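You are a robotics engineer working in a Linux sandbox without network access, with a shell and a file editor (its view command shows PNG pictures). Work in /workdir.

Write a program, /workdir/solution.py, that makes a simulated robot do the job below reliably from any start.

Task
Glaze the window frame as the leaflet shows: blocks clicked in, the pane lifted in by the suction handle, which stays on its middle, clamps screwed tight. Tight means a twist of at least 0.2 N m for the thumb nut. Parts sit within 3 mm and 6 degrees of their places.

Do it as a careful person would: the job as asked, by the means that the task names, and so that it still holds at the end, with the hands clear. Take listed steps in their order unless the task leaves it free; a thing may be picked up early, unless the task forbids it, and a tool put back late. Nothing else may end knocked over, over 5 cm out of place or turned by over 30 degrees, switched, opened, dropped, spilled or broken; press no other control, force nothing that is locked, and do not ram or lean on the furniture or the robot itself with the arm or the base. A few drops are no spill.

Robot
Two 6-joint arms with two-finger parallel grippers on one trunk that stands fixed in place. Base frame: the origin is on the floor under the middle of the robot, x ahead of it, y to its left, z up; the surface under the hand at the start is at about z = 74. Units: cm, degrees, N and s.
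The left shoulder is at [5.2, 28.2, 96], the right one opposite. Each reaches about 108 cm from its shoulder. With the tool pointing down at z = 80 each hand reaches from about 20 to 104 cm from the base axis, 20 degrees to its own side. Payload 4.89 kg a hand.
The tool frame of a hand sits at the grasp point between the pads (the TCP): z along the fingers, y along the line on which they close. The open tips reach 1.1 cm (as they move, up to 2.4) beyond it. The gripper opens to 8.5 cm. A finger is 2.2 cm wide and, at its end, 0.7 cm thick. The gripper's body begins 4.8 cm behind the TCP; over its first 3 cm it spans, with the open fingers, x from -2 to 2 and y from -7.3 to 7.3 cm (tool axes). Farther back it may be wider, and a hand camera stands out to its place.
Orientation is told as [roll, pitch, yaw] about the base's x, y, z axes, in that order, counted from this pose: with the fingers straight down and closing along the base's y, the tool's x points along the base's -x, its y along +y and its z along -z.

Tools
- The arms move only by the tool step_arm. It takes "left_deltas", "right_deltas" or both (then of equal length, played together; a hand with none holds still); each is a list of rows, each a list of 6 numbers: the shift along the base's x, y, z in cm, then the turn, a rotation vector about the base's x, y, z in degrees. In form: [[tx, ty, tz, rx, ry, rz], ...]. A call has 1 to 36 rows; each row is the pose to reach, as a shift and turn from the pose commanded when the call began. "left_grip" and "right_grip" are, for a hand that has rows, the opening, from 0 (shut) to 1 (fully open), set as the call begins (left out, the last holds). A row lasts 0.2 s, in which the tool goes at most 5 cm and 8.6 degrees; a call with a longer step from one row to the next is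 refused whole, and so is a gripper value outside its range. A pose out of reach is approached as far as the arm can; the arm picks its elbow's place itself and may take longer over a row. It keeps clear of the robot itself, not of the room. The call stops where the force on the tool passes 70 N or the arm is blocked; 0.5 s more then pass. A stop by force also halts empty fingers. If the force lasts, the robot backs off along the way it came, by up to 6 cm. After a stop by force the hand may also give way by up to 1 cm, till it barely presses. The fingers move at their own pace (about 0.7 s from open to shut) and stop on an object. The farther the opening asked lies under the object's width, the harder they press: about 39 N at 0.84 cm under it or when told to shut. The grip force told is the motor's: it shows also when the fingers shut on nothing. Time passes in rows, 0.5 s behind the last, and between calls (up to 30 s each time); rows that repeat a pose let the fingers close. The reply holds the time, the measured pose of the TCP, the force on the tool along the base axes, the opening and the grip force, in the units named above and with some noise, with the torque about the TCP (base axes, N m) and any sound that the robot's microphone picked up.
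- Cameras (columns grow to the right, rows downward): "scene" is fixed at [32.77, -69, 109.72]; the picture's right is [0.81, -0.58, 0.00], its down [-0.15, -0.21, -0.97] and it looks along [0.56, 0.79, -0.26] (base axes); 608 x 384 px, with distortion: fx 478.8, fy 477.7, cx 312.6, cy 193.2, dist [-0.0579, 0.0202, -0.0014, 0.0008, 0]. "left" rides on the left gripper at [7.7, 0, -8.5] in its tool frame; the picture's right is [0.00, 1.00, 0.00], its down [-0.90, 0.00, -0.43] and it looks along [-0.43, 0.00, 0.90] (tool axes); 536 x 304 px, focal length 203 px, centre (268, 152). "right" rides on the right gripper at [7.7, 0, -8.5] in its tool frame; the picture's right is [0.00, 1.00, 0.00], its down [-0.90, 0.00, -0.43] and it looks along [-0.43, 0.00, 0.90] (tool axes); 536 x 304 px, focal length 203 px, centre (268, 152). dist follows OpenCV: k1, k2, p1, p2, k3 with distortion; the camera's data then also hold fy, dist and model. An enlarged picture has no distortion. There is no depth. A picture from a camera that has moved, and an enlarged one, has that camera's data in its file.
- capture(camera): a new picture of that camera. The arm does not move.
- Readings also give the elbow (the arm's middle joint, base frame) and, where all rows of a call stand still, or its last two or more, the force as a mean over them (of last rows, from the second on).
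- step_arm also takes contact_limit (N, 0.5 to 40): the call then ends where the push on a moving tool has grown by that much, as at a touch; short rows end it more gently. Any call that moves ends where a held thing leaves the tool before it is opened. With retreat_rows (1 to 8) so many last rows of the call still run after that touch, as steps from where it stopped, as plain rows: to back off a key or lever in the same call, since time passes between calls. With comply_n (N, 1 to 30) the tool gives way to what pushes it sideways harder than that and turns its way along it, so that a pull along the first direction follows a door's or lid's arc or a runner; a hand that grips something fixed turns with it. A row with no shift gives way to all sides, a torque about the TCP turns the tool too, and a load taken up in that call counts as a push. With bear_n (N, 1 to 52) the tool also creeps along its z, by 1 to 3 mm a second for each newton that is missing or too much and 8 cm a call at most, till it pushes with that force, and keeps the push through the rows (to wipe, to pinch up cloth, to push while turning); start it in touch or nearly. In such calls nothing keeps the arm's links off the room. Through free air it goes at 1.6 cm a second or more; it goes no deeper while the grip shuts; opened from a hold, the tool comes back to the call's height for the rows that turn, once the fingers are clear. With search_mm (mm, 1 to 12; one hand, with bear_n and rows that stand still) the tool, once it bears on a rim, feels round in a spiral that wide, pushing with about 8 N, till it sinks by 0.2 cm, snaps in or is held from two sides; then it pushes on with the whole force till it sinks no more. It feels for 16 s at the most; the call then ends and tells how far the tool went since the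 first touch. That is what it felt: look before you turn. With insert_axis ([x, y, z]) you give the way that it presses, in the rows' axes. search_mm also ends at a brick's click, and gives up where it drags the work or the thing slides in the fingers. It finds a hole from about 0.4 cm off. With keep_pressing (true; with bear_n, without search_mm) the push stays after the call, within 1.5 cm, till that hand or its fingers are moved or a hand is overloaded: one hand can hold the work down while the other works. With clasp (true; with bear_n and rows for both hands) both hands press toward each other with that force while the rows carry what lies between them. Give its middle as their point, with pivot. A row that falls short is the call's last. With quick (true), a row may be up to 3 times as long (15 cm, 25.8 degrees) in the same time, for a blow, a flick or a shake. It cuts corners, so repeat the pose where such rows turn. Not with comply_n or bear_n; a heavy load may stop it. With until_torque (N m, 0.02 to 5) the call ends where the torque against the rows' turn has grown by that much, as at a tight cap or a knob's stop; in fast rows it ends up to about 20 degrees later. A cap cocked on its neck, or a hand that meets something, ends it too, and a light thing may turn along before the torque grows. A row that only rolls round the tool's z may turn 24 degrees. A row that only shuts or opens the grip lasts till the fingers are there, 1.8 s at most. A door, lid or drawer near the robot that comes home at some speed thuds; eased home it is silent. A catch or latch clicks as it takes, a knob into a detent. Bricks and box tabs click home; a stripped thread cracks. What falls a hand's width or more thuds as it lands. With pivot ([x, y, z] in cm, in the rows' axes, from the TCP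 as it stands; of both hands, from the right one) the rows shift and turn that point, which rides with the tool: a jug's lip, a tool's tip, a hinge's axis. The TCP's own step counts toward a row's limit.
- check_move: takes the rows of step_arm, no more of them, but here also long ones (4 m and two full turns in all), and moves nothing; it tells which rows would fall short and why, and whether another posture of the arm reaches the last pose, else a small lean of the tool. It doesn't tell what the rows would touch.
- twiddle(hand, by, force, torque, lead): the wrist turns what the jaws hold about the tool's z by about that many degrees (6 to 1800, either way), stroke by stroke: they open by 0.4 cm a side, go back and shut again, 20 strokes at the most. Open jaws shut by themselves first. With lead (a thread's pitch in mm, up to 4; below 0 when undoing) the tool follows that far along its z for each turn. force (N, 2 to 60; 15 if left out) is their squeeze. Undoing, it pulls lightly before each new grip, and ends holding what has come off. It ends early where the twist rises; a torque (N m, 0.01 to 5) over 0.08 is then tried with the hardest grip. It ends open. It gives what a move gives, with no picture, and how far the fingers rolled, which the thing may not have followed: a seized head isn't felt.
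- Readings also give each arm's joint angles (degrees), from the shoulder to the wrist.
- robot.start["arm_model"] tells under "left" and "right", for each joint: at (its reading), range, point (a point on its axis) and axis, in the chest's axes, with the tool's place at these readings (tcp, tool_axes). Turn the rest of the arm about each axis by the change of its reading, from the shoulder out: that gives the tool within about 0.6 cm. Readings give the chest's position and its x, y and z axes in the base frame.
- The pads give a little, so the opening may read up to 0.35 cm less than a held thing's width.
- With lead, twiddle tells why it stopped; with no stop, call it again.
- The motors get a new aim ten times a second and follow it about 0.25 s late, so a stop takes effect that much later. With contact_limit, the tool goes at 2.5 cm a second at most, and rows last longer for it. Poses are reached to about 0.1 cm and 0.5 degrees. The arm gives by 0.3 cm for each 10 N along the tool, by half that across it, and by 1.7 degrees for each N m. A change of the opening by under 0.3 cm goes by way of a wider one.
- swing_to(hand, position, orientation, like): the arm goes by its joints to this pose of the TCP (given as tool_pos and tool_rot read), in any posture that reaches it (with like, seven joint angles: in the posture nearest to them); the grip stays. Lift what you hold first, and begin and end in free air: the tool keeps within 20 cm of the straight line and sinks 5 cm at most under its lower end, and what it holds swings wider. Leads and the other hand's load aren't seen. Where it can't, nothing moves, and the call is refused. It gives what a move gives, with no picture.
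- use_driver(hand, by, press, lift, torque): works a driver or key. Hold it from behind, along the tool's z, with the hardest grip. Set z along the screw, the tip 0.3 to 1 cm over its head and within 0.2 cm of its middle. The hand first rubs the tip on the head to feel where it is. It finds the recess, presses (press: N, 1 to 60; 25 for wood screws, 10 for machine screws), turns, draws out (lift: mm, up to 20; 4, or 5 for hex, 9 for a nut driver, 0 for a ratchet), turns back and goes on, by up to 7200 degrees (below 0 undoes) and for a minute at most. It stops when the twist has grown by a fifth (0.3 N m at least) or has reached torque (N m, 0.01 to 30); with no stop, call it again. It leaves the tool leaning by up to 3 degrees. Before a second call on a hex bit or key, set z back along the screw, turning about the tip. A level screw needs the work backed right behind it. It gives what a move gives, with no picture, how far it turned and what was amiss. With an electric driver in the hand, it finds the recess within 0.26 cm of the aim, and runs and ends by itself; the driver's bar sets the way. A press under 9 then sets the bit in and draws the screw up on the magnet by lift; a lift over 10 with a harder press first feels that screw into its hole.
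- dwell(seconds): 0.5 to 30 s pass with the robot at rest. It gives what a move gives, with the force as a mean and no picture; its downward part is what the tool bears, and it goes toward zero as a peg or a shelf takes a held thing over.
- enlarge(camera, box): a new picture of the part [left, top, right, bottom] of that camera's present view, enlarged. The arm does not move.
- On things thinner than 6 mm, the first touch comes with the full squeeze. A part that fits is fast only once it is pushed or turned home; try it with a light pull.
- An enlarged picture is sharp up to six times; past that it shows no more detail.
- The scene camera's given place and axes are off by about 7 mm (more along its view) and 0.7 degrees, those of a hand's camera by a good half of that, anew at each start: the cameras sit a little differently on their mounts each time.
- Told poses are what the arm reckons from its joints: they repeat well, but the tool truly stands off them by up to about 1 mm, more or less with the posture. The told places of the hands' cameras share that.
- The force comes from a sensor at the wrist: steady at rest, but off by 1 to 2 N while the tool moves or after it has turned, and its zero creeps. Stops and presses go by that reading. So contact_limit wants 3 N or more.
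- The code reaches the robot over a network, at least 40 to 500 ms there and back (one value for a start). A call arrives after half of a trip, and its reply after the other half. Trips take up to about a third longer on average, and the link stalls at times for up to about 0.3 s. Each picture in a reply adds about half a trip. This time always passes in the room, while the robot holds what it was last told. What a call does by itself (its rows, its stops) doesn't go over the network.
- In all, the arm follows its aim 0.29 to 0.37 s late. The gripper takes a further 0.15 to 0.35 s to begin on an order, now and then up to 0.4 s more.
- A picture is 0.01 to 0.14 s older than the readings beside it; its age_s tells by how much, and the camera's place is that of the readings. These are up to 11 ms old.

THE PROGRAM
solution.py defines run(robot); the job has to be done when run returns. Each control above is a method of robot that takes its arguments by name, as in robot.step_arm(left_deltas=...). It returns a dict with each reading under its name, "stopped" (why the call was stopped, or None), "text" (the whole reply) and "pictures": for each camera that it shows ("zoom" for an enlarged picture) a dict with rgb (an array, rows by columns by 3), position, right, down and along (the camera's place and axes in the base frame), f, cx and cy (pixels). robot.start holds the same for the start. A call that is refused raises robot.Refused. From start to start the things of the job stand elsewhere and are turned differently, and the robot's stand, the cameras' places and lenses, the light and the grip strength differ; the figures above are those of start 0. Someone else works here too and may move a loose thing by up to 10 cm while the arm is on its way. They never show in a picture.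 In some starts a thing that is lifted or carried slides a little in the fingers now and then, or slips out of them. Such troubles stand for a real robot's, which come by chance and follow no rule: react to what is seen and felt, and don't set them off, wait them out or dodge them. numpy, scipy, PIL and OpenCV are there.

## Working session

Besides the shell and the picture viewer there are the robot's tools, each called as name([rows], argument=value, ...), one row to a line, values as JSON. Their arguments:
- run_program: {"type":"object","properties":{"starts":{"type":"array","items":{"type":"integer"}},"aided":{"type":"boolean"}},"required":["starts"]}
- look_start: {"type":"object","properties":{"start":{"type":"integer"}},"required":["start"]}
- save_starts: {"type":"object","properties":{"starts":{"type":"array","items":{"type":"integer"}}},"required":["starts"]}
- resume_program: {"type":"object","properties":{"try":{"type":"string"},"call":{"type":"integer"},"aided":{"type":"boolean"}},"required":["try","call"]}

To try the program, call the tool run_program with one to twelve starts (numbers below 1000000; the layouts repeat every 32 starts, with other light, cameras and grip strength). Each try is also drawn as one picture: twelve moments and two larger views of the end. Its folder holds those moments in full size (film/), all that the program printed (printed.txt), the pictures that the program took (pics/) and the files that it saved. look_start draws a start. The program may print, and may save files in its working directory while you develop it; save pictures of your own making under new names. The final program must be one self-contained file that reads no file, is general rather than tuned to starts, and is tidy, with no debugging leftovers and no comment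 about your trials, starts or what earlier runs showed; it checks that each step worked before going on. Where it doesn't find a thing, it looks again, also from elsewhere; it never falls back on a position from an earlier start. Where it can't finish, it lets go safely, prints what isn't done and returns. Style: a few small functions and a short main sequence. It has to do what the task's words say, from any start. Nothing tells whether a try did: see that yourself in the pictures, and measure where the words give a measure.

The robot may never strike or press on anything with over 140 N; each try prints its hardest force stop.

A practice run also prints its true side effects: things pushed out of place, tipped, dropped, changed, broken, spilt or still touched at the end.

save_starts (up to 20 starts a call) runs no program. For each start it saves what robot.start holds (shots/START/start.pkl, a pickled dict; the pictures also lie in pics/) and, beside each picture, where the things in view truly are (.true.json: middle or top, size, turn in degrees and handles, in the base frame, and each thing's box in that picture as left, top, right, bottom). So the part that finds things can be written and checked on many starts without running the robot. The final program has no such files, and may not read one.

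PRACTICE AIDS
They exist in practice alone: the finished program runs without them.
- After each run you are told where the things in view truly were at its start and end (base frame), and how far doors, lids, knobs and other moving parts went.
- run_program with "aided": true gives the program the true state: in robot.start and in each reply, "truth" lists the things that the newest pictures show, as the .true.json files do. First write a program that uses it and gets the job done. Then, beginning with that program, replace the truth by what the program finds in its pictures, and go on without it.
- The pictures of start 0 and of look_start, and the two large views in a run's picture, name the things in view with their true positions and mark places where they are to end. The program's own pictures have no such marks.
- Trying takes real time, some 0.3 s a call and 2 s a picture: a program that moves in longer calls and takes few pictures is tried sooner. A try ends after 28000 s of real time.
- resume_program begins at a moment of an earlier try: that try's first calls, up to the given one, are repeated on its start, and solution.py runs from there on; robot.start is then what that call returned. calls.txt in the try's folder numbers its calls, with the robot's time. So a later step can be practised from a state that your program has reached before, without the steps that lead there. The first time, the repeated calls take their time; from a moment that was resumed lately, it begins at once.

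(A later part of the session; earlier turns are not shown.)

```bash
cd /workdir && wc -l src/*.py && cat src/a_geometry.py src/b_seeing.py
```

```text
  201 src/a_geometry.py
  291 src/b_seeing.py
  137 src/c_moving.py
  187 src/d_bench.py
  105 src/e_planning.py
  239 src/f_handling.py
 1160 total
"""Glaze the window frame: setting blocks, pane with its suction handle, clamps, thumb nuts.

Lengths are in cm, angles in degrees; poses are 4 x 4 matrices. A hand's pose has its origin at
the TCP, z toward the wrist, y along the closing line and x away from the hand's camera.
"""
from collections import namedtuple
from contextlib import suppress
from dataclasses import dataclass
from functools import cache
from itertools import chain, pairwise, product
from random import random, shuffle

import cv2
import numpy as np
from numpy.linalg import inv, norm
from scipy.ndimage import gaussian_filter1d, maximum_filter1d, minimum_filter1d
from scipy.optimize import least_squares
from scipy.signal import fftconvolve
from scipy.spatial.transform import Rotation


class Stuck(Exception):
    """The job cannot go on."""


class Retry(Exception):
    """A step did not work and is to be begun anew."""


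# ---------------------------------------------------------------- geometry

def pose(at=(0, 0, 0), yaw=0, pitch=0, roll=0):
    T = np.eye(4)
    T[:3, :3] = Rotation.from_euler("xyz", [roll, pitch, yaw], degrees=True).as_matrix()
    T[:3, 3] = at
    return T


def nudge(T, shift, turn=(0, 0, 0)):
    """T shifted, and turned about its own origin, both in the outer axes."""
    out = T.copy()
    out[:3, :3] = cv2.Rodrigues(np.radians(np.asarray(turn, float)))[0] @ T[:3, :3]
    out[:3, 3] += shift
    return out


def raised(T, height):
    return nudge(T, (0, 0, height))


def at(T):
    return T[:3, 3]


def angles(T):
    """Yaw, pitch and roll."""
    return np.degrees(np.arctan2((T[1, 0], -T[2, 0], T[2, 1]), (T[0, 0], norm(T[2, 1:3]), T[2, 2])))


def tilt(T):
    return np.degrees(np.arccos(np.clip(T[2, 2], -1, 1)))


def change(A, B):
    """The shift and the rotation vector that take A to B."""
    turn = Rotation.from_matrix(B[:3, :3] @ A[:3, :3].T).as_rotvec(degrees=True)
    return np.r_[at(B) - at(A), turn]


def placed(T, points):
    return np.asarray(points, float) @ T[:3, :3].T + at(T)


def wrap(angle, period=360):
    return (angle + period / 2) % period - period / 2


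def unit(v):
    return v / (norm(v, axis=-1, keepdims=True) + 1e-12)


def grid(xs, ys, zs):
    return np.array(list(product(xs, ys, zs)), float)


def turned(*profile):
    """The corners of a solid of revolution with these (radius, z) pairs."""
    a = np.radians(np.arange(0, 360, 12))
    return np.vstack([np.c_[r * np.cos(a), r * np.sin(a), np.full(len(a), z)] for r, z in profile])


def bevelled(*levels):
    """The corners of a box with these (half x, half y, bevel, z) sections."""
    return np.vstack([grid((-x, x), (-y, y), [z])
                      for a, b, c, z in levels for x, y in ((a - c, b), (a, b - c))])


def extruded(half, *profile):
    return np.vstack([grid([x], (-half, half), [z]) for x, z in profile])


def filled(corners):
    """Points on the lines between a solid's corners."""
    few = corners[::len(corners) // 40 + 1]
    return np.vstack([corners] + [(s * few[:, None] + (1 - s) * few).reshape(-1, 3) for s in (0.2, 0.4)])


def outline(corners, radius, spots):
    """Points and outward normals round a level polygon that is grown by a radius."""
    corners = np.c_[corners, np.zeros(len(corners))]
    ends = np.roll(corners, -1, 0)
    sides = unit(np.cross(ends - corners, (0, 0, 1)))
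    rows = []
    for a, b, n, after in zip(corners, ends, sides, np.roll(sides, -1, 0)):
        rows += [(a + (b - a) * s, n) for s in spots]
        rows += [(b, unit(n + (after - n) * s)) for s in (0.2, 0.4, 0.6, 0.8) if radius]
    points, normals = np.transpose(rows, (1, 0, 2))
    return points + radius * normals, normals


# ---------------------------------------------------------------- the kit's shapes

# Shades: colour weights that rise from a thing to its background, and how much a fall counts instead.
DARK, LIGHT, GREY = (0.33, 0.33, 0.33, -1), (-0.33, -0.33, -0.33, -1), (0.33, 0.33, 0.33, 1)
BLUE, RED = (0.7, 0.3, -1, -1), (-1, 0.6, 0.4, -1)

NOMINAL_TABLE = 74  # its true height is felt

# The frame's origin lies on its gasket; its bands run round the corners of the pane.
PANE_CORNERS = [(5.5, -5.46), (5.5, 9), (-5.5, 9), (-5.5, -8.4)]
MITRES = np.array([(1, -0.77), (1, 1), (-1, 1), (-1, -1.3)])
FRAME_BANDS = [(6.5, 1.3), (2.1, 0.4), (-1.2, 0.6)]  # radius, brightness
PANE_BANDS = [(2, 0.15), (-0.6, 0.7)]
TABLE, BOARD, POCKET, STAND, RIM, STUD_TOP = -3.8, -3.0, -0.7, 1.1, 1.3, 3.4  # heights
NUT_START, NUT_SEAT, THREAD_PITCH = 3.1, 2.5, 0.1
FLOORS = np.array([NUT_START, RIM, 0, BOARD, TABLE])  # what a loose part may lie on
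POCKETS = [pose((x, y, POCKET)) for x, y in ((5.7, 5.6), (5.7, -3), (-5.7, 5.6), (-5.7, -5))]
STUDS = [pose((np.sign(x) * 9.7, y, 0), 180 * (x < 0)) for x, y, _ in map(at, POCKETS)]
PANE_MIDDLE = pose((0, 1, 0), 90)
LEAFLET_HALF, LEAFLET_TOP = 21, np.array([14.1, 0, 26.5])


def band(radius, z=0.0):
    if radius > 0:
        return outline(PANE_CORNERS, radius, (0, 1))[0] + (0, 0, z)
    return np.c_[PANE_CORNERS + radius * MITRES, np.full(4, z)]


@dataclass(eq=False)
class Kind:
    """A sort of part. Its origin lies in its foot, on the axis that it is fitted along."""
    name: str
    pieces: list  # convex solids; it is found by the first one's colour, and gripped across its y
    shades: list  # of their outlines
    period: float  # it is the same after this turn about z
    grip: tuple  # where the fingertips hold it for fitting
    entry: float  # how far it sinks into its place
    home: float  # how far over its place it may come to rest
    push: float  # the force that seats it
    lies: tuple = (pose(),)  # the ways it can rest, upright first
    holes: tuple = ()  # outlines and their shades, seen from the side that they lie on

    def __post_init__(self):
        self.corners = np.vstack(self.pieces)
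        self.size = np.ptp(self.corners, axis=0)
        self.middle = self.corners.min(0) + self.size / 2
        self.centre = self.pieces[0].mean(0)  # of its coloured piece
        self.span = 1.5 + 0.6 * self.size.max()  # of a picture that shows it whole


BLOCK = Kind("setting block",
             [bevelled((0.62, 1.02, 0.07, 0), (0.69, 1.09, 0.14, 0.07), (0.69, 1.09, 0.14, 1.45),
                       (0.54, 0.94, 0.05, 1.6))],
             [BLUE], period=180, grip=(0, 0, 0.9), entry=-POCKET, home=0.3, push=12,
             lies=(pose(), pose(pitch=90), pose(roll=90)))
CLAMP = Kind("glass clamp",
             [extruded(1.1, (-1.4, 0), (-1.4, 1.2), (-2.59, 1.2), (-3.78, 0.51), (-3.78, 0)),
              extruded(1.1, (-1.4, 0), (-1.4, 1.2), (1.22, 1.2), (1.22, 0))],
             [RED, None], period=360, grip=(-0.55, 0, 0.45), entry=STUD_TOP - RIM, home=0.28, push=6,
             lies=(pose(), pose(roll=90), pose(roll=-90), pose(roll=180)),
             holes=((turned((0.36, 1.2)), DARK), (turned((0.36, 0)), DARK)))
NUT = Kind("thumb nut",
           [turned((1.31, 0.6), (1.31, 1.5), (1.22, 1.6)), turned((0.8, 0), (0.8, 0.6))],
           [GREY, None], period=1, grip=(0, 0, 0.45), entry=STUD_TOP - NUT_SEAT, home=0.75, push=5,
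           lies=(pose(), pose(pitch=90), pose(pitch=180)),
           holes=((turned((0.32, 1.6)), DARK), (turned((0.32, 0)), DARK)))
HANDLE = Kind("suction handle",
              [bevelled((1.7, 0.9, 0.25, 1), (1.7, 0.9, 0.25, 4.9), (1.45, 0.65, 0.15, 5.2)),
               turned((1.8, 0.7), (1.8, 1), (1.5, 1.3)), turned((2.5, 0), (2.5, 0.2), (1.8, 0.7))],
              [RED, RED, GREY], period=180, grip=(0, 0, 2.1), entry=0, home=0.5, push=8,
              lies=(pose(), pose(roll=108)))
SLAB = placed(inv(PANE_MIDDLE), np.vstack([band(2), band(2, -0.4)]))
WINDOW = placed(inv(PANE_MIDDLE), band(-0.6))
GLASS = Kind("bare pane", [SLAB], [DARK], period=360, grip=(), entry=0, home=0, push=0,
             holes=((WINDOW, LIGHT),))
PANE = Kind("pane", HANDLE.pieces + [WINDOW, SLAB], HANDLE.shades + [LIGHT, None],
            period=360, grip=HANDLE.grip, entry=0.4, home=0.2, push=8)


# ---------------------------------------------------------------- seeing

Matches = namedtuple("Matches", "points normals targets count clarity")


class View:
    """A hand camera's picture; mount corrects the camera's told pose."""

    def __init__(self, picture, mount):
        self.rgb = picture["rgb"].astype(np.float32)
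        self.f, self.centre = picture["f"], np.array([picture["cx"], picture["cy"]]) - 0.5
        axes = np.c_[picture["right"], picture["down"], picture["along"]]
        self.told = pose(picture["position"])
        self.told[:3, :3] = Rotation.from_matrix(axes).as_matrix()
        self.camera = self.told @ mount
        self.clear = np.ones(self.rgb.shape[:2], np.uint8)  # 0 where something is in the way

    def project(self, points):
        p = (points - at(self.camera)) @ self.camera[:3, :3]
        return p[..., :2] / np.maximum(p[..., 2:], 0.1) * self.f + self.centre

    def scale(self, points):
        """Pixels to the cm at these points."""
        return self.f / np.maximum((points - at(self.camera)) @ self.camera[:3, 2], 1)

    def onto(self, pixel, z):
        """The point at that height which a pixel shows."""
        ray = self.camera[:3, :3] @ np.r_[(pixel - self.centre) / self.f, 1]
        return at(self.camera) + ray * (z - self.camera[2, 3]) / min(ray[2], -0.01)

    def shows(self, pixels, margin=3):
        inside = np.clip(pixels, margin, np.subtract(self.clear.shape[::-1], margin + 1))
        return np.all(inside == pixels, -1) & (self.clear[tuple(np.int32(inside).T[::-1])].T > 0)

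    def hide(self, corners):
        """Leave a convex thing out of account."""
        pixels = self.project(corners)
        cv2.fillConvexPoly(self.clear, np.int32(pixels[hull(pixels)] * 16), 0, shift=4)

    def colours(self, pixels):
        return cv2.remap(self.rgb, pixels.astype(np.float32), None, cv2.INTER_LINEAR,
                         borderMode=cv2.BORDER_REPLICATE)


def wall_edges(view, T, contour, inward_z, outward_z, sign):
    """The dark-to-light edge of an upright wall, whose height hangs on the side it is seen from."""
    points, normals = contour
    eye = placed(inv(T), at(view.camera))
    points = np.c_[points[:, :2], np.where(((points - eye) * normals).sum(1) > 0, inward_z, outward_z)]
    along = np.cross((0, 0, 0.01), normals)
    tangents = view.project(placed(T, points + along)) - view.project(placed(T, points))
    return points, sign * unit(tangents)[:, ::-1] * (-1, 1), np.tile(DARK, (len(points), 1))


def frame_edges(view, T):
    walls = [wall_edges(view, T, outline(PANE_CORNERS, 2.12, np.linspace(0.03, 0.97, 14)), 0, 0.88, 1)]
    for pocket in POCKETS:
        corners = at(pocket)[:2] + np.array([(1, -1), (1, 1), (-1, 1), (-1, -1)]) * (0.737, 1.137)
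        walls.append(wall_edges(view, T, outline(corners, 0, np.linspace(0.25, 0.75, 4)), POCKET, 0, -1))
    return map(np.vstack, zip(*walls))


def hull(pixels):
    return cv2.convexHull(pixels.astype(np.float32), returnPoints=False)[:, 0]


def layers(view, kind, T):
    """A part's pieces and visible holes, the farthest first: outline in space and picture, shade."""
    eye = placed(inv(T), at(view.camera))
    pieces = sorted(zip(kind.pieces, kind.shades), key=lambda pair: -norm(pair[0].mean(0) - eye))
    holes = [(rim, shade) for rim, shade in kind.holes if (eye - rim[0])[2] * (rim[0] - kind.middle)[2] > 0]
    for corners, shade in pieces + holes:
        pixels = view.project(placed(T, corners)).astype(np.float32)
        yield corners[hull(pixels)], pixels[hull(pixels)], shade


def part_edges(kind, faint=None):
    """The edge model of a part: its pieces' uncovered outlines; faint is the shade of those that have none."""
    def edges(view, T):
        shapes, rows = list(layers(view, kind, T)), []
        for i, (corners, pixels, shade) in enumerate(shapes):
            shade = shade or faint
            covers = [p for j, (_, p, s) in enumerate(shapes) if j > i or (j < i and s is shade is RED)]
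            sides, spans = np.roll(pixels, -1, 0) - pixels, np.roll(corners, -1, 0) - corners
            way = np.r_[0, np.cumsum(norm(sides, axis=1))] / view.scale(at(T))
            for s in np.interp(np.arange(0.02, way[-1] - 0.02, 0.13), way, range(len(way))):
                k, share = int(s), s % 1
                pixel = (pixels[k] + sides[k] * share).tolist()
                if shade and all(cv2.pointPolygonTest(cover, pixel, True) < -2 for cover in covers):
                    rows.append((corners[k] + spans[k] * share, unit(sides[k])[::-1] * (1, -1), shade))
        return map(np.array, zip(*rows))
    return edges


def match_edges(view, T, model, reach):
    """Seek the model's edges in the picture, up to reach (cm) across them."""
    points, normals, shades = model(view, T)
    pixels = view.project(placed(T, points))
    limit = np.clip(reach * view.scale(placed(T, points)), 2, 60)
    steps = np.arange(-limit.max() - 3, limit.max() + 3, 0.5)
    lines = pixels[:, None] + steps[:, None] * normals[:, None]
    aside = (normals[:, ::-1] * (1, -1))[:, None]
    rgb = np.mean([view.colours(lines + k * aside) for k in (-1.2, 0, 1.2)], 0)
    level = (rgb * shades[:, None, :3]).sum(2)
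    slope = gaussian_filter1d(level, 1.5, order=1)
    contrast = (np.roll(level, -4, 1) - np.roll(level, 4, 1)) / (minimum_filter1d(rgb.mean(2), 9) + 15)
    slope, contrast = (np.maximum(rise, -rise * shades[:, 3:]) for rise in (slope, contrast))
    peaks = (slope >= np.roll(slope, 1, 1)) & (slope > np.roll(slope, -1, 1))
    score = np.where(peaks & (abs(steps) <= limit[:, None]), contrast, 0)
    found = np.flatnonzero((score.max(1) > 0.3) & view.shows(pixels))
    best = score.argmax(1)[found]
    a, b, c = (slope[found, best + k] for k in (-1, 0, 1))
    offset = steps[best] + 0.25 * (a - c) / (a - 2 * b + c)
    targets = pixels[found] + offset[:, None] * normals[found]
    count = max(view.shows(pixels).sum(), len(points) / 3)
    clarity = np.tanh(4 * score.max(1)) @ view.shows(pixels) / count
    return Matches(points[found], normals[found], targets, count, clarity)


def misfit(view, T, matches):
    return ((view.project(placed(T, matches.points)) - matches.targets) * matches.normals).sum(1)


def agreement(view, T, model):
    """The share of the model's edges that the picture bears out."""
    matches = match_edges(view, T, model, 0.15)
    return np.sum(abs(misfit(view, T, matches)) < max(1.0, 0.06 * view.scale(at(T)))) / matches.count


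def fit(view, kind, guess, leeway, axes=np.eye(3), reach=0.5):
    """Refine a part's pose by its edges; leeway is its likely error along and about the axes."""
    def moved(x):
        return nudge(guess, *(x * leeway).reshape(2, 3) @ axes.T)

    def errors(x, matches, soft):
        e = misfit(view, moved(x), matches) / soft
        return np.r_[np.sign(e) * np.sqrt(np.log1p(e * e)), x]

    x, model = np.zeros(6), part_edges(kind)
    while reach > 0.1:
        soft = max(0.7, reach * view.scale(at(guess)) / 4)
        x = least_squares(errors, x, args=(match_edges(view, moved(x), model, reach), soft), max_nfev=12).x
        reach /= 2
    return moved(x), agreement(view, moved(x), model)


def calibrate(views, frame):
    """The frame's pose (its height is known) and the camera's mounting error, from several views."""
    def adopt(x):
        mount = nudge(np.eye(4), x[:3], x[3:6])
        for view in views:
            view.camera = view.told @ mount
        return nudge(frame, (x[6], x[7], 0), (0, 0, x[8])), mount

    x = np.zeros(9)
    for reach in (1.2, 0.8, 0.4, 0.2, 0.1):
        matches = [match_edges(view, adopt(x)[0], frame_edges, reach) for view in views]

        def errors(x):
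            T = adopt(x)[0]
            return np.concatenate([misfit(view, T, m) for view, m in zip(views, matches)] + [0.3 * x])
        x = least_squares(errors, x, loss="cauchy", f_scale=4 * reach, max_nfev=15).x
    return adopt(x)


def find_ring(view, z, bands, taken=(0, 0)):
    """The rough pose of the frame or the pane by its bands, and how well it matches (up to 1)."""
    cell, half = 0.4, 35
    xs, ys = np.arange(40, 125, cell), np.arange(-60, 80, cell)
    points = np.dstack(np.meshgrid(xs, ys, z, indexing="ij"))
    top = view.colours(view.project(points)).mean(2)
    top[~view.shows(view.project(points))] = np.median(top)
    free = np.uint8(norm(points[half:-half, half:-half, :2] - taken[:2], axis=2) > 18)
    found = []
    for yaw in range(-180, 180, 4):
        shape = np.ones((2 * half + 1,) * 2, np.float32)
        for radius, brightness in bands:
            ring = placed(pose(yaw=yaw), band(radius))[:, 1::-1] / cell + half
            cv2.fillPoly(shape, [np.int32(ring * 16)], brightness, shift=4)
        _, score, _, (j, i) = cv2.minMaxLoc(cv2.matchTemplate(top, shape, cv2.TM_CCOEFF_NORMED), free)
        found.append((pose((xs[i + half], ys[j + half], z), yaw), score))
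    return max(found, key=lambda ring: ring[1])


def find_leaflet(view, table):
    """The middle of the leaflet's foot, by its paper being warmer in colour than what is round it."""
    red, green = cv2.blur(view.rgb, (3, 3)).transpose(2, 0, 1)[:2]
    warmth = (red - green) / (green + 40)
    across, up = np.array([0, LEAFLET_HALF, 0]), unit(LEAFLET_TOP)
    rim = [(across * s, up) for s in np.linspace(-0.95, 0.95, 14)]
    rim += [(across * side + LEAFLET_TOP * s, -unit(across) * side)
            for side in (-1, 1) for s in np.linspace(0.05, 0.8, 10)]
    points, inward = np.transpose(rim, (1, 0, 2))
    spots = grid(np.arange(12, 45, 0.7), np.arange(-30, 30, 0.7), [0]) + table
    best = []
    for yaw in np.arange(-30, 31, 2.5):
        inner, outer = (view.project(spots[:, None] + placed(pose(yaw=yaw), points + d * inward))
                        for d in (0.6, -0.9))
        step = np.subtract(*(cv2.remap(warmth, p.astype(np.float32), None, cv2.INTER_LINEAR,
                                       borderMode=cv2.BORDER_REPLICATE) for p in (inner, outer)))
        score = np.clip(step, -0.04, 0.04).mean(1)
        best.append((score.max(), yaw, score.argmax()))
    _, yaw, i = max(best)
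    return pose(spots[i], yaw)


def colour_mask(rgb, kind):
    r, g, b = cv2.blur(rgb, (2, 2)).transpose(2, 0, 1)
    if kind is BLOCK:
        return (b > 1.7 * r + 8) & (b > 1.25 * g)
    if kind is NUT:
        top = np.maximum(np.maximum(r, g), b)
        grey = top < 1.5 * np.minimum(np.minimum(r, g), b) + 8
        return grey & (top < 0.6 * np.percentile(top, 75))
    red = (r > 1.55 * g + 8) & (r > 1.55 * b + 8)
    return red & (g < 1.6 * b + 4 if kind is CLAMP else g > 1.35 * b)


def blobs(view, kind, z):
    """The pixels at which things of this kind's colour and about its size are seen."""
    piece = kind.pieces[0]
    _, _, stats, centres = cv2.connectedComponentsWithStats(colour_mask(view.rgb, kind) * view.clear)
    for (left, top, wide, high, area), centre in zip(stats[1:], centres[1:]):
        if area < 12 or min(left, top, *np.subtract(view.clear.shape, (top + high, left + wide))) == 0:
            continue
        pixels = view.project(piece - kind.centre + view.onto(centre, z))
        expected = cv2.contourArea(pixels[hull(pixels)].astype(np.float32))
        if 0.25 < area / expected < 2.4 and area > 0.35 * wide * high:
            yield centre


def discs(view, middle, half):
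    """The pixels at which round things like a nut's head are seen near a point, the roundest first."""
    cell = 0.1
    xs, ys = (np.arange(-h, h, cell) for h in half)
    pixels = view.project(np.dstack(np.meshgrid(xs, ys, 0, indexing="ij")) + middle)
    rgb = cv2.blur(view.colours(pixels), (3, 3))
    slope = np.tensordot((1, 1j), np.gradient(np.log(rgb.mean(2) + 15)), 1) * view.shows(pixels)
    slope = slope ** 2 / (abs(slope) ** 2 + 0.001)  # alike for a lighter and a darker background
    spokes = np.add.outer(np.arange(-16, 17), np.arange(-16, 17) * 1j) * cell

    def ring_mean(image, radius, weights=1):
        ring = abs(abs(spokes) - radius) < cell
        return fftconvolve(image, ring * weights / ring.sum(), "same").real

    score = np.max([ring_mean(slope, r, np.exp(-2j * np.angle(spokes))) for r in (1.2, 1.3, 1.4)], 0)
    brass = rgb[..., 1] > np.maximum(0.65 * rgb[..., 0], 1.6 * rgb[..., 2])
    score *= ring_mean(colour_mask(rgb, NUT) | brass, 1)
    peaks = (score > 0.52) & (score == cv2.dilate(score, np.ones((21, 21))))
    SPY['disc'] = np.sort(score[peaks])[::-1]  # DEV
    return pixels[peaks][np.argsort(-score[peaks])]


def likeness(view, kind, T, mask, reach):
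    """How well the picture and its colour mask bear out all of a part near this pose, from 0 to 2."""
    face = np.zeros_like(view.clear)
    for _, pixels, shade in layers(view, kind, T):
        cv2.fillConvexPoly(face, np.int32(pixels), int(shade is kind.shades[0]))
    return cv2.mean(mask, face * view.clear)[0] + match_edges(view, T, part_edges(kind, GREY), reach).clarity


def resting(kind, point, floor, attitude):
    """The part in this attitude on the floor, with its coloured piece over or under the point."""
    x, y, _ = point - placed(attitude, kind.centre)
    return nudge(attitude, (x, y, floor - placed(attitude, kind.corners)[:, 2].min()))


def guesses(view, kind, spots, mask):
    """For each (point, floor, doubt) and each way of lying there: the likeliest pose, and its doubt."""
    for (point, floor, doubt), lie in product(spots, kind.lies):
        yaws = range(0, kind.period if abs(lie[2, 2]) > 0.9 else 360, 12)
        poses = [resting(kind, point, floor, pose(yaw=yaw) @ lie) for yaw in yaws]
        yield max(poses, key=lambda T: likeness(view, kind, T, mask, 0.25)), doubt + 0.1 * (tilt(lie) > 1)


def identify(view, kind, spots, hints):
    """The pose of the part that shows at a hinted pose or one of the spots; None if it is no such part."""
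    mask, best, found = np.uint8(colour_mask(view.rgb, kind)), 2, None
    SPY["odds"] = 0, 0  # DEV
    for guess, doubt in chain([(T, 0) for T in hints], guesses(view, kind, spots, mask)):
        for height, slope, askew in ((0, 0, 0), (0.3, 5, 0.2)):
            T, share = fit(view, kind, guess, (0.5, 0.5, height, slope, slope, 15), reach=kind.size.max() / 5)
            odds = share + likeness(view, kind, T, mask, 0.08) - doubt - askew
            if odds > SPY["odds"][1]: SPY["odds"] = share, odds  # DEV
            if odds > best:
                best, found = odds, T
    trace("identify", kind.name, *SPY["odds"], *([] if found is None else [at(found), angles(found)]))  # DEV
    if found is not None: trace_truth("ident", kind, found)  # DEV
    return found


# ---------------------------------------------------------------- moving
```

```bash
cd /workdir && cat src/c_moving.py src/d_bench.py src/e_planning.py
```

```text
MAX_STRETCH = 81.0  # from the shoulder to the wrist, the elbow a little bent
BALL = turned(*[(np.cos(a), np.sin(a)) for a in np.radians(np.arange(-80, 81, 20))])


def tip_reach(opening):
    """How far the fingertips stand beyond the TCP."""
    return np.sqrt(32.66 - (opening / 2 - 0.6) ** 2) - 3.295


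def finger_sections(opening, side):
    """Cross-sections of a finger, from its tip up."""
    inner, back = opening / 2, np.arange(0, 9.1, 0.75)
    outer = np.interp(back, (0, 1.2, 3, 5.1, 9), (inner + 0.75, inner + 0.9, inner + 1.6, inner + 3.4, 7))
    half = np.interp(back, (0, 3, 5, 9), (1.1, 1.2, 1.6, 2.5))
    return [grid(np.linspace(-x, x, 5), (side * inner, side * y), [z - tip_reach(opening)])
            for x, y, z in zip(half, outer, back)]


@cache
def gripper_points(opening):
    """Points all over the gripper and its camera."""
    balls = ((-8.2, 9.6, 2.5), (4.2, 9.6, 2.3), (0, 11, 4.5), (0, 18, 5.5), (0, 24, 6.5))
    return np.vstack(finger_sections(opening, 1) + finger_sections(opening, -1)
                     + [BALL * radius + (x, 0, z) for x, z, radius in balls])


class Hand:
    def __init__(self, robot, side):
        self.robot, self.side = robot, side
        self.sign = 1 if side == "left" else -1
        self.shoulder = np.add(robot.start["chest position"], robot.start["arm_model"][side]["point"][0])
        self.parking = pose(self.shoulder + (46, 8 * self.sign, 6))
        self.mount = np.eye(4)  # the camera's true pose in its told one
        self.bias = np.zeros(3)  # what makes this arm's readings agree with the other's
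        self.part = self.held = None  # what it holds, and that part's pose in the hand
        self.sounds = ""
        self.note(robot.start)
        self.first_pose = self.aim = self.pose  # the aim is the pose last commanded

    def note(self, reply):
        self.pose = pose(reply[self.side + "_tool_pos"] + self.bias, *reply[self.side + "_tool_rot"][::-1])
        self.width, self.twist = reply[self.side + "_width"], reply[self.side + "_ft_torque"][2]
        if self.width < 0.5 or "left the tool" in str(reply.get("stopped")):
            self.part = None
        self.sounds += str(reply.get("heard", ""))
        trace_reply(self, reply)  # DEV
        return reply.get("stopped")

    def step(self, poses, opening=None, **options):
        """Play these poses as rows; gives the reason for a stop, if any."""
        options[self.side + "_deltas"] = [change(self.aim, T).tolist() for T in poses]
        if opening is not None:
            options[self.side + "_grip"] = min(float(opening) / 8.5, 1.0)
        stopped = self.note(self.robot.step_arm(**options))
        trace("  res", change(poses[-1], self.pose)) if not stopped else None  # DEV
        self.aim = self.pose if stopped or "bear_n" in options else poses[-1]
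        return stopped

    def stay(self, rows=1, opening=None, **options):
        return self.step([self.aim] * rows, opening, **options)

    def arm(self, T):
        """At this pose: the arm's stretch, its bearing, the last joint's angle and the wrist's joints."""
        wrist = placed(T, (0, 0, 24.2))
        x, y, _ = wrist - self.shoulder
        bearing = np.arctan2(y, x) + self.sign * np.arcsin(13.4 / max(np.hypot(x, y), 14))
        aside = np.array([-np.sin(bearing), np.cos(bearing), 0])
        across = unit(aside @ T[:3, :2])
        second = wrist - 10 * (across[1] * T[:3, 0] - across[0] * T[:3, 1])
        first = second + 13.4 * self.sign * aside
        roll = np.degrees(np.arctan2(*across))
        return norm(first - self.shoulder), np.degrees(bearing), roll, [second, first]

    def reaches(self, T):
        stretch, _, roll, _ = self.arm(T)
        return stretch < MAX_STRETCH and abs(roll) < 166

    def within_reach(self, T):
        for _ in range(3):
            back = unit((self.shoulder - at(T)) * (1, 1, 0))
            T = nudge(T, back * max(self.arm(T)[0] - MAX_STRETCH - 0.4, 0))
        return T

    def points(self, T, opening):
        """Points all over the hand and the wrist at this pose."""
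        joints = [BALL * 6.5 + joint for joint in self.arm(T)[3]]
        return np.vstack([placed(T, gripper_points(round(opening, 1)))] + joints)

    def unwound(self, T):
        """Place and angles, the yaw counted so that no turn passes the wrist's stop."""
        yaw, pitch, roll = angles(T)
        _, bearing, last_joint, _ = self.arm(T)
        return np.r_[at(T), bearing + last_joint + wrap(yaw - bearing - last_joint), pitch, roll]

    def path(self, start, end, pace, turn=8):
        a, b = self.unwound(start), self.unwound(end)
        count = int(max(norm((b - a)[:3]) / pace, norm((b - a)[3:]) / turn)) + 1
        return [self.within_reach(pose(p[:3], *p[3:])) for p in np.linspace(a, b, count + 1)[1:]]

    def move(self, *stops, pace=4.0, **options):
        """Go through these poses at a pace in cm a row."""
        turn = 17 if options.get("quick") else 8
        path = [T for leg in pairwise((self.aim, *stops)) for T in self.path(*leg, pace, turn)]
        for i in range(0, len(path), 36):
            stopped = self.step(path[i:i + 36], **options)
            if stopped:
                return stopped
        return None

    def release(self):
        """Let go, and rise clear of what was held."""
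        self.part = None
        self.stay(opening=self.width + 1.1)
        self.move(raised(self.pose, 3.5), pace=2)

    def view(self, picture):
        view = View(dict(picture, position=picture["position"] + self.bias), self.mount)
        for side in (-1, 1):
            for pair in pairwise(finger_sections(self.width - 0.3, side)):
                view.hide(placed(self.pose, np.vstack(pair)))
        return view

    def look(self, point=None, span=0):
        """A picture; given a point, enlarged to span so many cm round it."""
        view = View(self.robot.start["pictures"][self.side], self.mount)
        view.camera = self.pose @ inv(self.first_pose) @ view.camera
        whole = np.array(view.rgb.shape[1::-1])
        share = 1 if point is None else max(span * view.scale(point) / whole[1], 1 / 12)
        if share > 0.45:
            return self.view(self.robot.capture(camera=self.side)["pictures"][self.side])
        middle = np.clip(view.project(point), share * whole, (1 - share) * whole)
        box = np.r_[middle - share * whole, middle + share * whole].round().astype(int).tolist()
        return self.view(self.robot.enlarge(camera=self.side, box=box)["pictures"]["zoom"])


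# ---------------------------------------------------------------- the bench

@dataclass(eq=False)
class Part:
    kind: Kind
    pose: np.ndarray
    fitted: bool = False

    @property
    def middle(self):
        return placed(self.pose, self.kind.middle)

    @property
    def face(self):
        return placed(self.pose, self.kind.pieces[0])


class Relief:
    """A height map of the bench."""
    CELL, CORNER = 0.2, np.array([10, -100])

    def __init__(self, floor):
        self.heights = np.full((700, 1000), floor, np.float32)

    def add(self, corners):
        cells = (corners[:, :2] - self.CORNER)[:, ::-1] / self.CELL
        cv2.fillConvexPoly(self.heights, np.int32(cells[hull(cells)] * 16), corners[:, 2].max(), shift=4)

    def under(self, points):
        cells = np.rint((points[..., :2] - self.CORNER) / self.CELL).astype(int)
        return self.heights[tuple(np.clip(cells, 0, np.subtract(self.heights.shape, 1)).T)]

    def gap(self, points):
        return np.min(points[:, 2] - self.under(points))


class Bench:
    """The hands, and what is known of the things on the table."""

    def __init__(self, robot):
        self.hands = self.left, self.right = Hand(robot, "left"), Hand(robot, "right")
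        self.frame = self.stand = self.leaflet = None
        self.parts, self.faults = [], []
        self.stale = False  # whether something went wrong since the last survey
        self.mishaps = 0  # in this step; the more, the more the next try is varied
        self.counts = {BLOCK: 4, HANDLE: 1, PANE: 0, CLAMP: 4, NUT: 4}

    def loose(self, kind):
        return [part for part in self.parts if part.kind is kind and not part.fitted]

    def relief(self, margin, without=()):
        relief = Relief(self.frame[2, 3] + TABLE)
        for share in np.linspace(0, 1, 20):
            strip = grid((LEAFLET_TOP[0] * share - 1, 22), (-LEAFLET_HALF - 1, LEAFLET_HALF + 1),
                         [LEAFLET_TOP[2] * share + 1])
            relief.add(placed(self.leaflet, strip))
        relief.add(placed(self.stand, band(0, -0.4)))
        solids = [grid((-12.8, 12.8), (-16.5, 16.5), [BOARD]), band(6.5, RIM), band(2.1), band(-1.2, BOARD)]
        for solid in solids + [placed(stud, turned((0.4, STUD_TOP))) for stud in STUDS]:
            relief.add(placed(self.frame, solid))
        fixed = relief.heights.copy()
        pieces = [placed(p.pose, piece) for p in self.parts if p not in without for piece in p.kind.pieces]
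        for piece in sorted(pieces, key=lambda corners: corners[:, 2].max()):
            relief.add(piece)
        size = 2 * round(margin / relief.CELL) + 1
        disc = cv2.getStructuringElement(cv2.MORPH_ELLIPSE, (size, size))
        relief.heights = cv2.dilate(np.maximum(relief.heights, fixed), disc)
        return relief

    def travel(self, hand, goal, opening=None):
        """Park the other hand; then go over to the goal, no higher than what is in the way needs."""
        for other in self.hands:
            if other is not hand and goal is not hand.parking:
                self.park(other)
        relief, width = self.relief(1.5, [hand.part]), max(hand.width, opening or 0)
        load = placed(hand.held, filled(hand.part.kind.corners)) if hand.part else np.zeros((1, 3))
        way = [hand.pose] + hand.path(hand.pose, goal, pace=2.5)
        gaps = [relief.gap(np.vstack([hand.points(T, width), placed(T, load)])) for T in way]
        z = maximum_filter1d([T[2, 3] + max(0.9 - gap, 0) for T, gap in zip(way, gaps)], 3 if hand.part else 7)
        z = np.minimum(np.maximum.accumulate(z), np.maximum.accumulate(z[::-1])[::-1])
        way = [raised(T, height - T[2, 3]) for T, height in zip(way, z)]
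        stopped = hand.move(way[0], *way[::1 if hand.part else 2], way[-1], way[-1], goal,
                            pace=3 if hand.part else 6, opening=opening, quick=not hand.part)
        hand.aim = hand.pose  # so that the next move makes up for what this one missed
        if stopped:
            raise Retry(stopped)

    def park(self, hand):
        if norm(at(hand.pose) - at(hand.parking)) > 3:
            self.travel(hand, hand.parking)


def overview(bench):
    """Find the frame, the pane and the leaflet roughly, from high up."""
    bench.right.move(bench.right.parking, quick=True)
    for x, y, pitch in ((68, 18, -20), (62, 0, -15), (62, 35, -15), (75, 15, -25)):
        bench.left.move(pose((x, y, NOMINAL_TABLE + 32), 0, pitch), opening=0, quick=True)
        view = bench.left.look()
        frame, frame_score = find_ring(view, NOMINAL_TABLE - TABLE + RIM / 2, FRAME_BANDS)
        stand, pane_score = find_ring(view, NOMINAL_TABLE - TABLE + STAND, PANE_BANDS, at(frame))
        trace("overview", at(frame), frame_score, at(stand), pane_score)  # DEV
        if min(frame_score, pane_score) > 0.6:
            bench.frame, bench.stand = raised(frame, -RIM / 2), stand
            bench.leaflet = find_leaflet(view, at(raised(bench.frame, TABLE)))
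            bench.parts.append(Part(GLASS, stand @ PANE_MIDDLE))
            return
    raise Stuck("the frame and the pane were not found")


def gauge(bench, hand):
    """Feel the frame's height, then measure the frame and the camera's mount from several sides."""
    rim = pose(placed(bench.frame, (-9.8, 0.3, RIM + tip_reach(0))))
    bench.travel(hand, raised(rim, 2), opening=0)
    if not hand.move(raised(rim, -2), pace=0.2, contact_limit=4):
        raise Retry("the frame was not felt")
    frame, views = raised(bench.frame, hand.pose[2, 3] - rim[2, 3]), []
    for yaw, pitch, spot in ((-90, 0, (0, 0, 11)), (0, 0, (-4, -6, 10)), (0, 0, (2, 6, 16)),
                             (0, -25, (-8, 0, 11)), (90, 0, (0, 0, 11))):
        bench.travel(hand, pose(at(frame), yaw - 20 * hand.sign) @ pose(spot, 0, pitch), opening=8.5)
        views.append(hand.look())
    frame, hand.mount = calibrate(views, frame)
    share = np.mean([agreement(view, frame, frame_edges) for view in views])
    trace("gauge", hand.side, at(frame), angles(frame), change(np.eye(4), hand.mount), share)  # DEV
    if share < 0.55:
        raise Retry("the frame was not seen clearly")
    if hand is bench.left:
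        bench.frame = frame
    else:
        hand.bias = at(bench.frame) - at(frame)
        bench.frame = nudge(bench.frame, 0, change(bench.frame, frame)[3:] / 2)
    return True


def sightings(bench, view, kind, known, middle, half):
    """For each thing in a region that may be a part of this kind, but none of those known: where it may lie."""
    relief = bench.relief(0, [part for part in bench.parts if not part.fitted and part.kind is not GLASS])
    view.hide(placed(bench.leaflet, extruded(LEAFLET_HALF, (0, 0), LEAFLET_TOP[::2])))
    for part in known:
        if part.kind.shades[0] is kind.shades[0]:
            view.hide(part.face)
    pixels = chain(blobs(view, kind, middle[2]), discs(view, middle, half) if kind is NUT else ())
    for pixel in filter(view.shows, pixels):
        spots = []
        for floor in bench.frame[2, 3] + FLOORS:
            point = view.onto(pixel, floor + kind.centre[2])
            ground = relief.under(point + turned((0.3, 0), (1.3, 0))) - floor
            if np.all(abs(point - middle)[:2] < half) and (min(abs(ground)) < 0.35 or kind is PANE):
                spots.append((point, floor, np.mean(0.1 * (ground < -0.35) + 0.3 * (ground > 0.35))))
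        if spots:
            yield spots


def inspect(bench, hand, kind, point, part=None):
    """The pose of this part, or of a new one, near the point, from an enlarged picture; or None."""
    view = hand.look(point, kind.span)
    seen = sightings(bench, view, kind, [other for other in bench.parts if other is not part], point, (9, 9))
    spots = min(seen, key=lambda spots: norm(view.project(spots[0][0]) - view.project(point)), default=[])
    return identify(view, kind, spots, [part.pose] if part else [])


def survey(bench, wanted):
    """Find the loose parts anew, from one lookout after another till none is missing."""
    bench.parts = [part for part in bench.parts if part.fitted or part.kind is GLASS]
    left, right = bench.hands
    lookouts = [(right, -12, -25, 0), (right, -12, -25, -32), (left, -12, 20, 0), (left, -2, 0, -10),
                (left, -2, 28, -25), (right, 6, -6, 0), (right, 2, -12, -30), (right, -2, -36, -20),
                (right, -16, -40, 0), (right, -16, -5, 0)]
    if bench.mishaps > 1:
        shuffle(lookouts)
    for hand, x, y, pitch in lookouts:
        missing = [kind for kind, count in bench.counts.items()
                   if sum(part.kind is kind for part in bench.parts) < count]
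        if not missing:
            break
        bench.travel(hand, pose(at(bench.frame) + (x, y, 26), 0, pitch), opening=0)
        view = hand.look()
        for kind in missing:
            for spots in sightings(bench, view, kind, bench.parts, at(bench.frame), (36, 64)):
                T = inspect(bench, hand, kind, spots[0][0])
                if T is not None:
                    bench.parts.append(Part(kind, T))
                    view.hide(bench.parts[-1].face)
    if not bench.loose(wanted):
        raise Stuck(f"no {wanted.name} was found")
    bench.stale = False


# ---------------------------------------------------------------- planning

HOVER = 3.5  # how far over its grip the hand stops to look
STAGES = [(-11, -23), (-18.5, 0), (-11, -30), (-18.5, 8), (-4, -25), (-18.5, -8), (-11, -37), (-18, -16)]


@dataclass
class Grip:
    hand: Hand
    part: Part
    hold: np.ndarray  # the hand's pose in the part's axes
    width: float
    cost: float

    def works(self, relief, T, play=1.1):
        """Whether the hand can hold the part so at this pose, and open there by some play."""
        H = T @ self.hold
        return (self.hand.reaches(raised(H, HOVER))
                and relief.gap(self.hand.points(H, self.width + play)) > 0.05)


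def grips(bench, relief, part, fitting):
    """The ways to pick a part up as it lies, the least leaning first."""
    kind, found = part.kind, []
    lie = max(kind.lies, key=lambda T: T[2, :3] @ part.pose[2, :3])
    if fitting and tilt(lie) > 1:
        return found
    corners = placed(lie, kind.pieces[0] if fitting or kind is HANDLE else kind.corners)
    low, high = corners.min(0), corners.max(0)
    spot = kind.grip if fitting else np.r_[(low + high)[:2] / 2, low[2] + 0.2]
    step = 15 if kind is NUT and abs(lie[2, 2]) > 0.9 else 180 if fitting else 90
    most = 20 if kind is BLOCK else 30
    leans, slides = (range(-most, most + 1, 5), [0]) if fitting else (range(-45, 46, 15), (0, 1, -1))
    for hand, yaw, lean, slide in product(bench.hands, range(0, 360, step), leans, slides):
        length, width, _ = np.ptp(corners @ pose(yaw=yaw)[:3, :3], axis=0)
        forward = 1.1 * np.tan(np.radians(lean)) * fitting
        tips = (slide * max(0.7, length / 2 - 0.7), 0, (1.1 - abs(forward)) * abs(np.sin(np.radians(lean))))
        hold = inv(lie) @ pose(spot, yaw) @ pose(tips, 0, lean) @ pose((-forward, 0, tip_reach(width)))
        stretch, _, roll, _ = hand.arm(part.pose @ hold)
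        cost = abs(lean) + 20 * abs(slide) + abs(roll) / 60 + stretch / 10 + bench.mishaps ** 2 * random()
        grip = Grip(hand, part, hold, width, cost)
        if grip.works(relief, part.pose, 1.5):
            found.append(grip)
    return sorted(found, key=lambda grip: grip.cost)


def fitting_plan(bench, relief, part, goal):
    """A grip that takes the part straight to its place, and its pose there; or None."""
    turns = (0, -30, -60, -90) if part.kind is NUT else (0,)
    for grip in grips(bench, relief, part, True):
        targets = [goal @ pose(yaw=yaw) for yaw in range(0, 360, max(part.kind.period, 10))]
        for target in sorted(targets, key=lambda T: abs(grip.hand.arm(T @ grip.hold)[2] + 2 * turns[-1])):
            if all(grip.works(relief, target @ pose(yaw=turn)) for turn in turns):
                return grip, target
    return None


def free_spots(bench, part):
    """Where the part can be laid down, beside the frame or before it."""
    spots = placed(bench.frame, [(x, y, TABLE) for x, y in STAGES])
    others = [other.middle for other in bench.parts if other is not part]
    return sorted(spots, key=lambda spot: -min([7] + [norm((p - spot)[:2]) for p in others]))[:3]


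def staging_plan(bench, relief, part, goal, detour=True):
    """A grip that takes the part to where it is handier or nearer upright, and its pose there; or None."""
    kind, choices = part.kind, grips(bench, relief, part, False)
    lies = [lie for lie in kind.lies if tilt(lie) < tilt(part.pose) + (45 if detour else -45)]
    for lie, spot, yaw in product(lies, free_spots(bench, part), range(90, 450, 30)):
        staged = Part(kind, resting(kind, spot, spot[2], pose(yaw=yaw) @ lie))
        grip = next((grip for grip in choices if grip.works(relief, raised(staged.pose, 0.3))), None)
        if grip and (fitting_plan(bench, relief, staged, goal) or staging_plan(bench, relief, staged, goal, False)):
            return grip, staged.pose
    return None


def raking_plan(bench, relief, part, goal):
    """A press of the shut fingertips that drags the part out of a tight spot, and its pose then; or None."""
    corners = placed(part.pose, part.kind.corners) - part.middle
    for share, distance, way in product((0, 0.5, 1), (1, 2, 3.5, 5), range(0, 360, 45)):
        ahead = pose(yaw=way)[:3, 0]
        target = nudge(part.pose, ahead * distance)
        tips = part.middle + ahead * share * (max(corners @ ahead) + 0.4) + (0, 0, corners[:, 2].max())
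        if relief.gap(placed(target, part.kind.corners)) < -0.3:
            continue
        for lean, hand, yaw in product((0, -15, -30), bench.hands, (0, 45, -45, 90, -90)):
            hold = inv(part.pose) @ pose(tips, yaw, lean) @ pose((1.1 * (lean < 0), 0, tip_reach(0)))
            grip = Grip(hand, part, hold, 0, 0)
            if grip.works(relief, part.pose, 0) and grip.works(relief, target, 0):
                if staging_plan(bench, relief, Part(part.kind, nudge(target, -0.4 * ahead)), goal):
                    return grip, target
                break
    return None


def plan(bench, kind, goal):
    """The first sort of plan that there is for this step, its best grip and the pose that it aims at."""
    parts = [part for part in bench.loose(kind) if norm(part.middle - at(goal)) < 5] or bench.loose(kind)
    for planner in (fitting_plan,) if kind is PANE else (fitting_plan, staging_plan, raking_plan):
        plans = [planner(bench, bench.relief(0.2, [part]), part, goal) for part in parts]
        if any(plans):
            return planner, *min(filter(None, plans), key=lambda pair: pair[0].cost)
    raise Retry(f"no {kind.name} is within reach")


# ---------------------------------------------------------------- handling
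```

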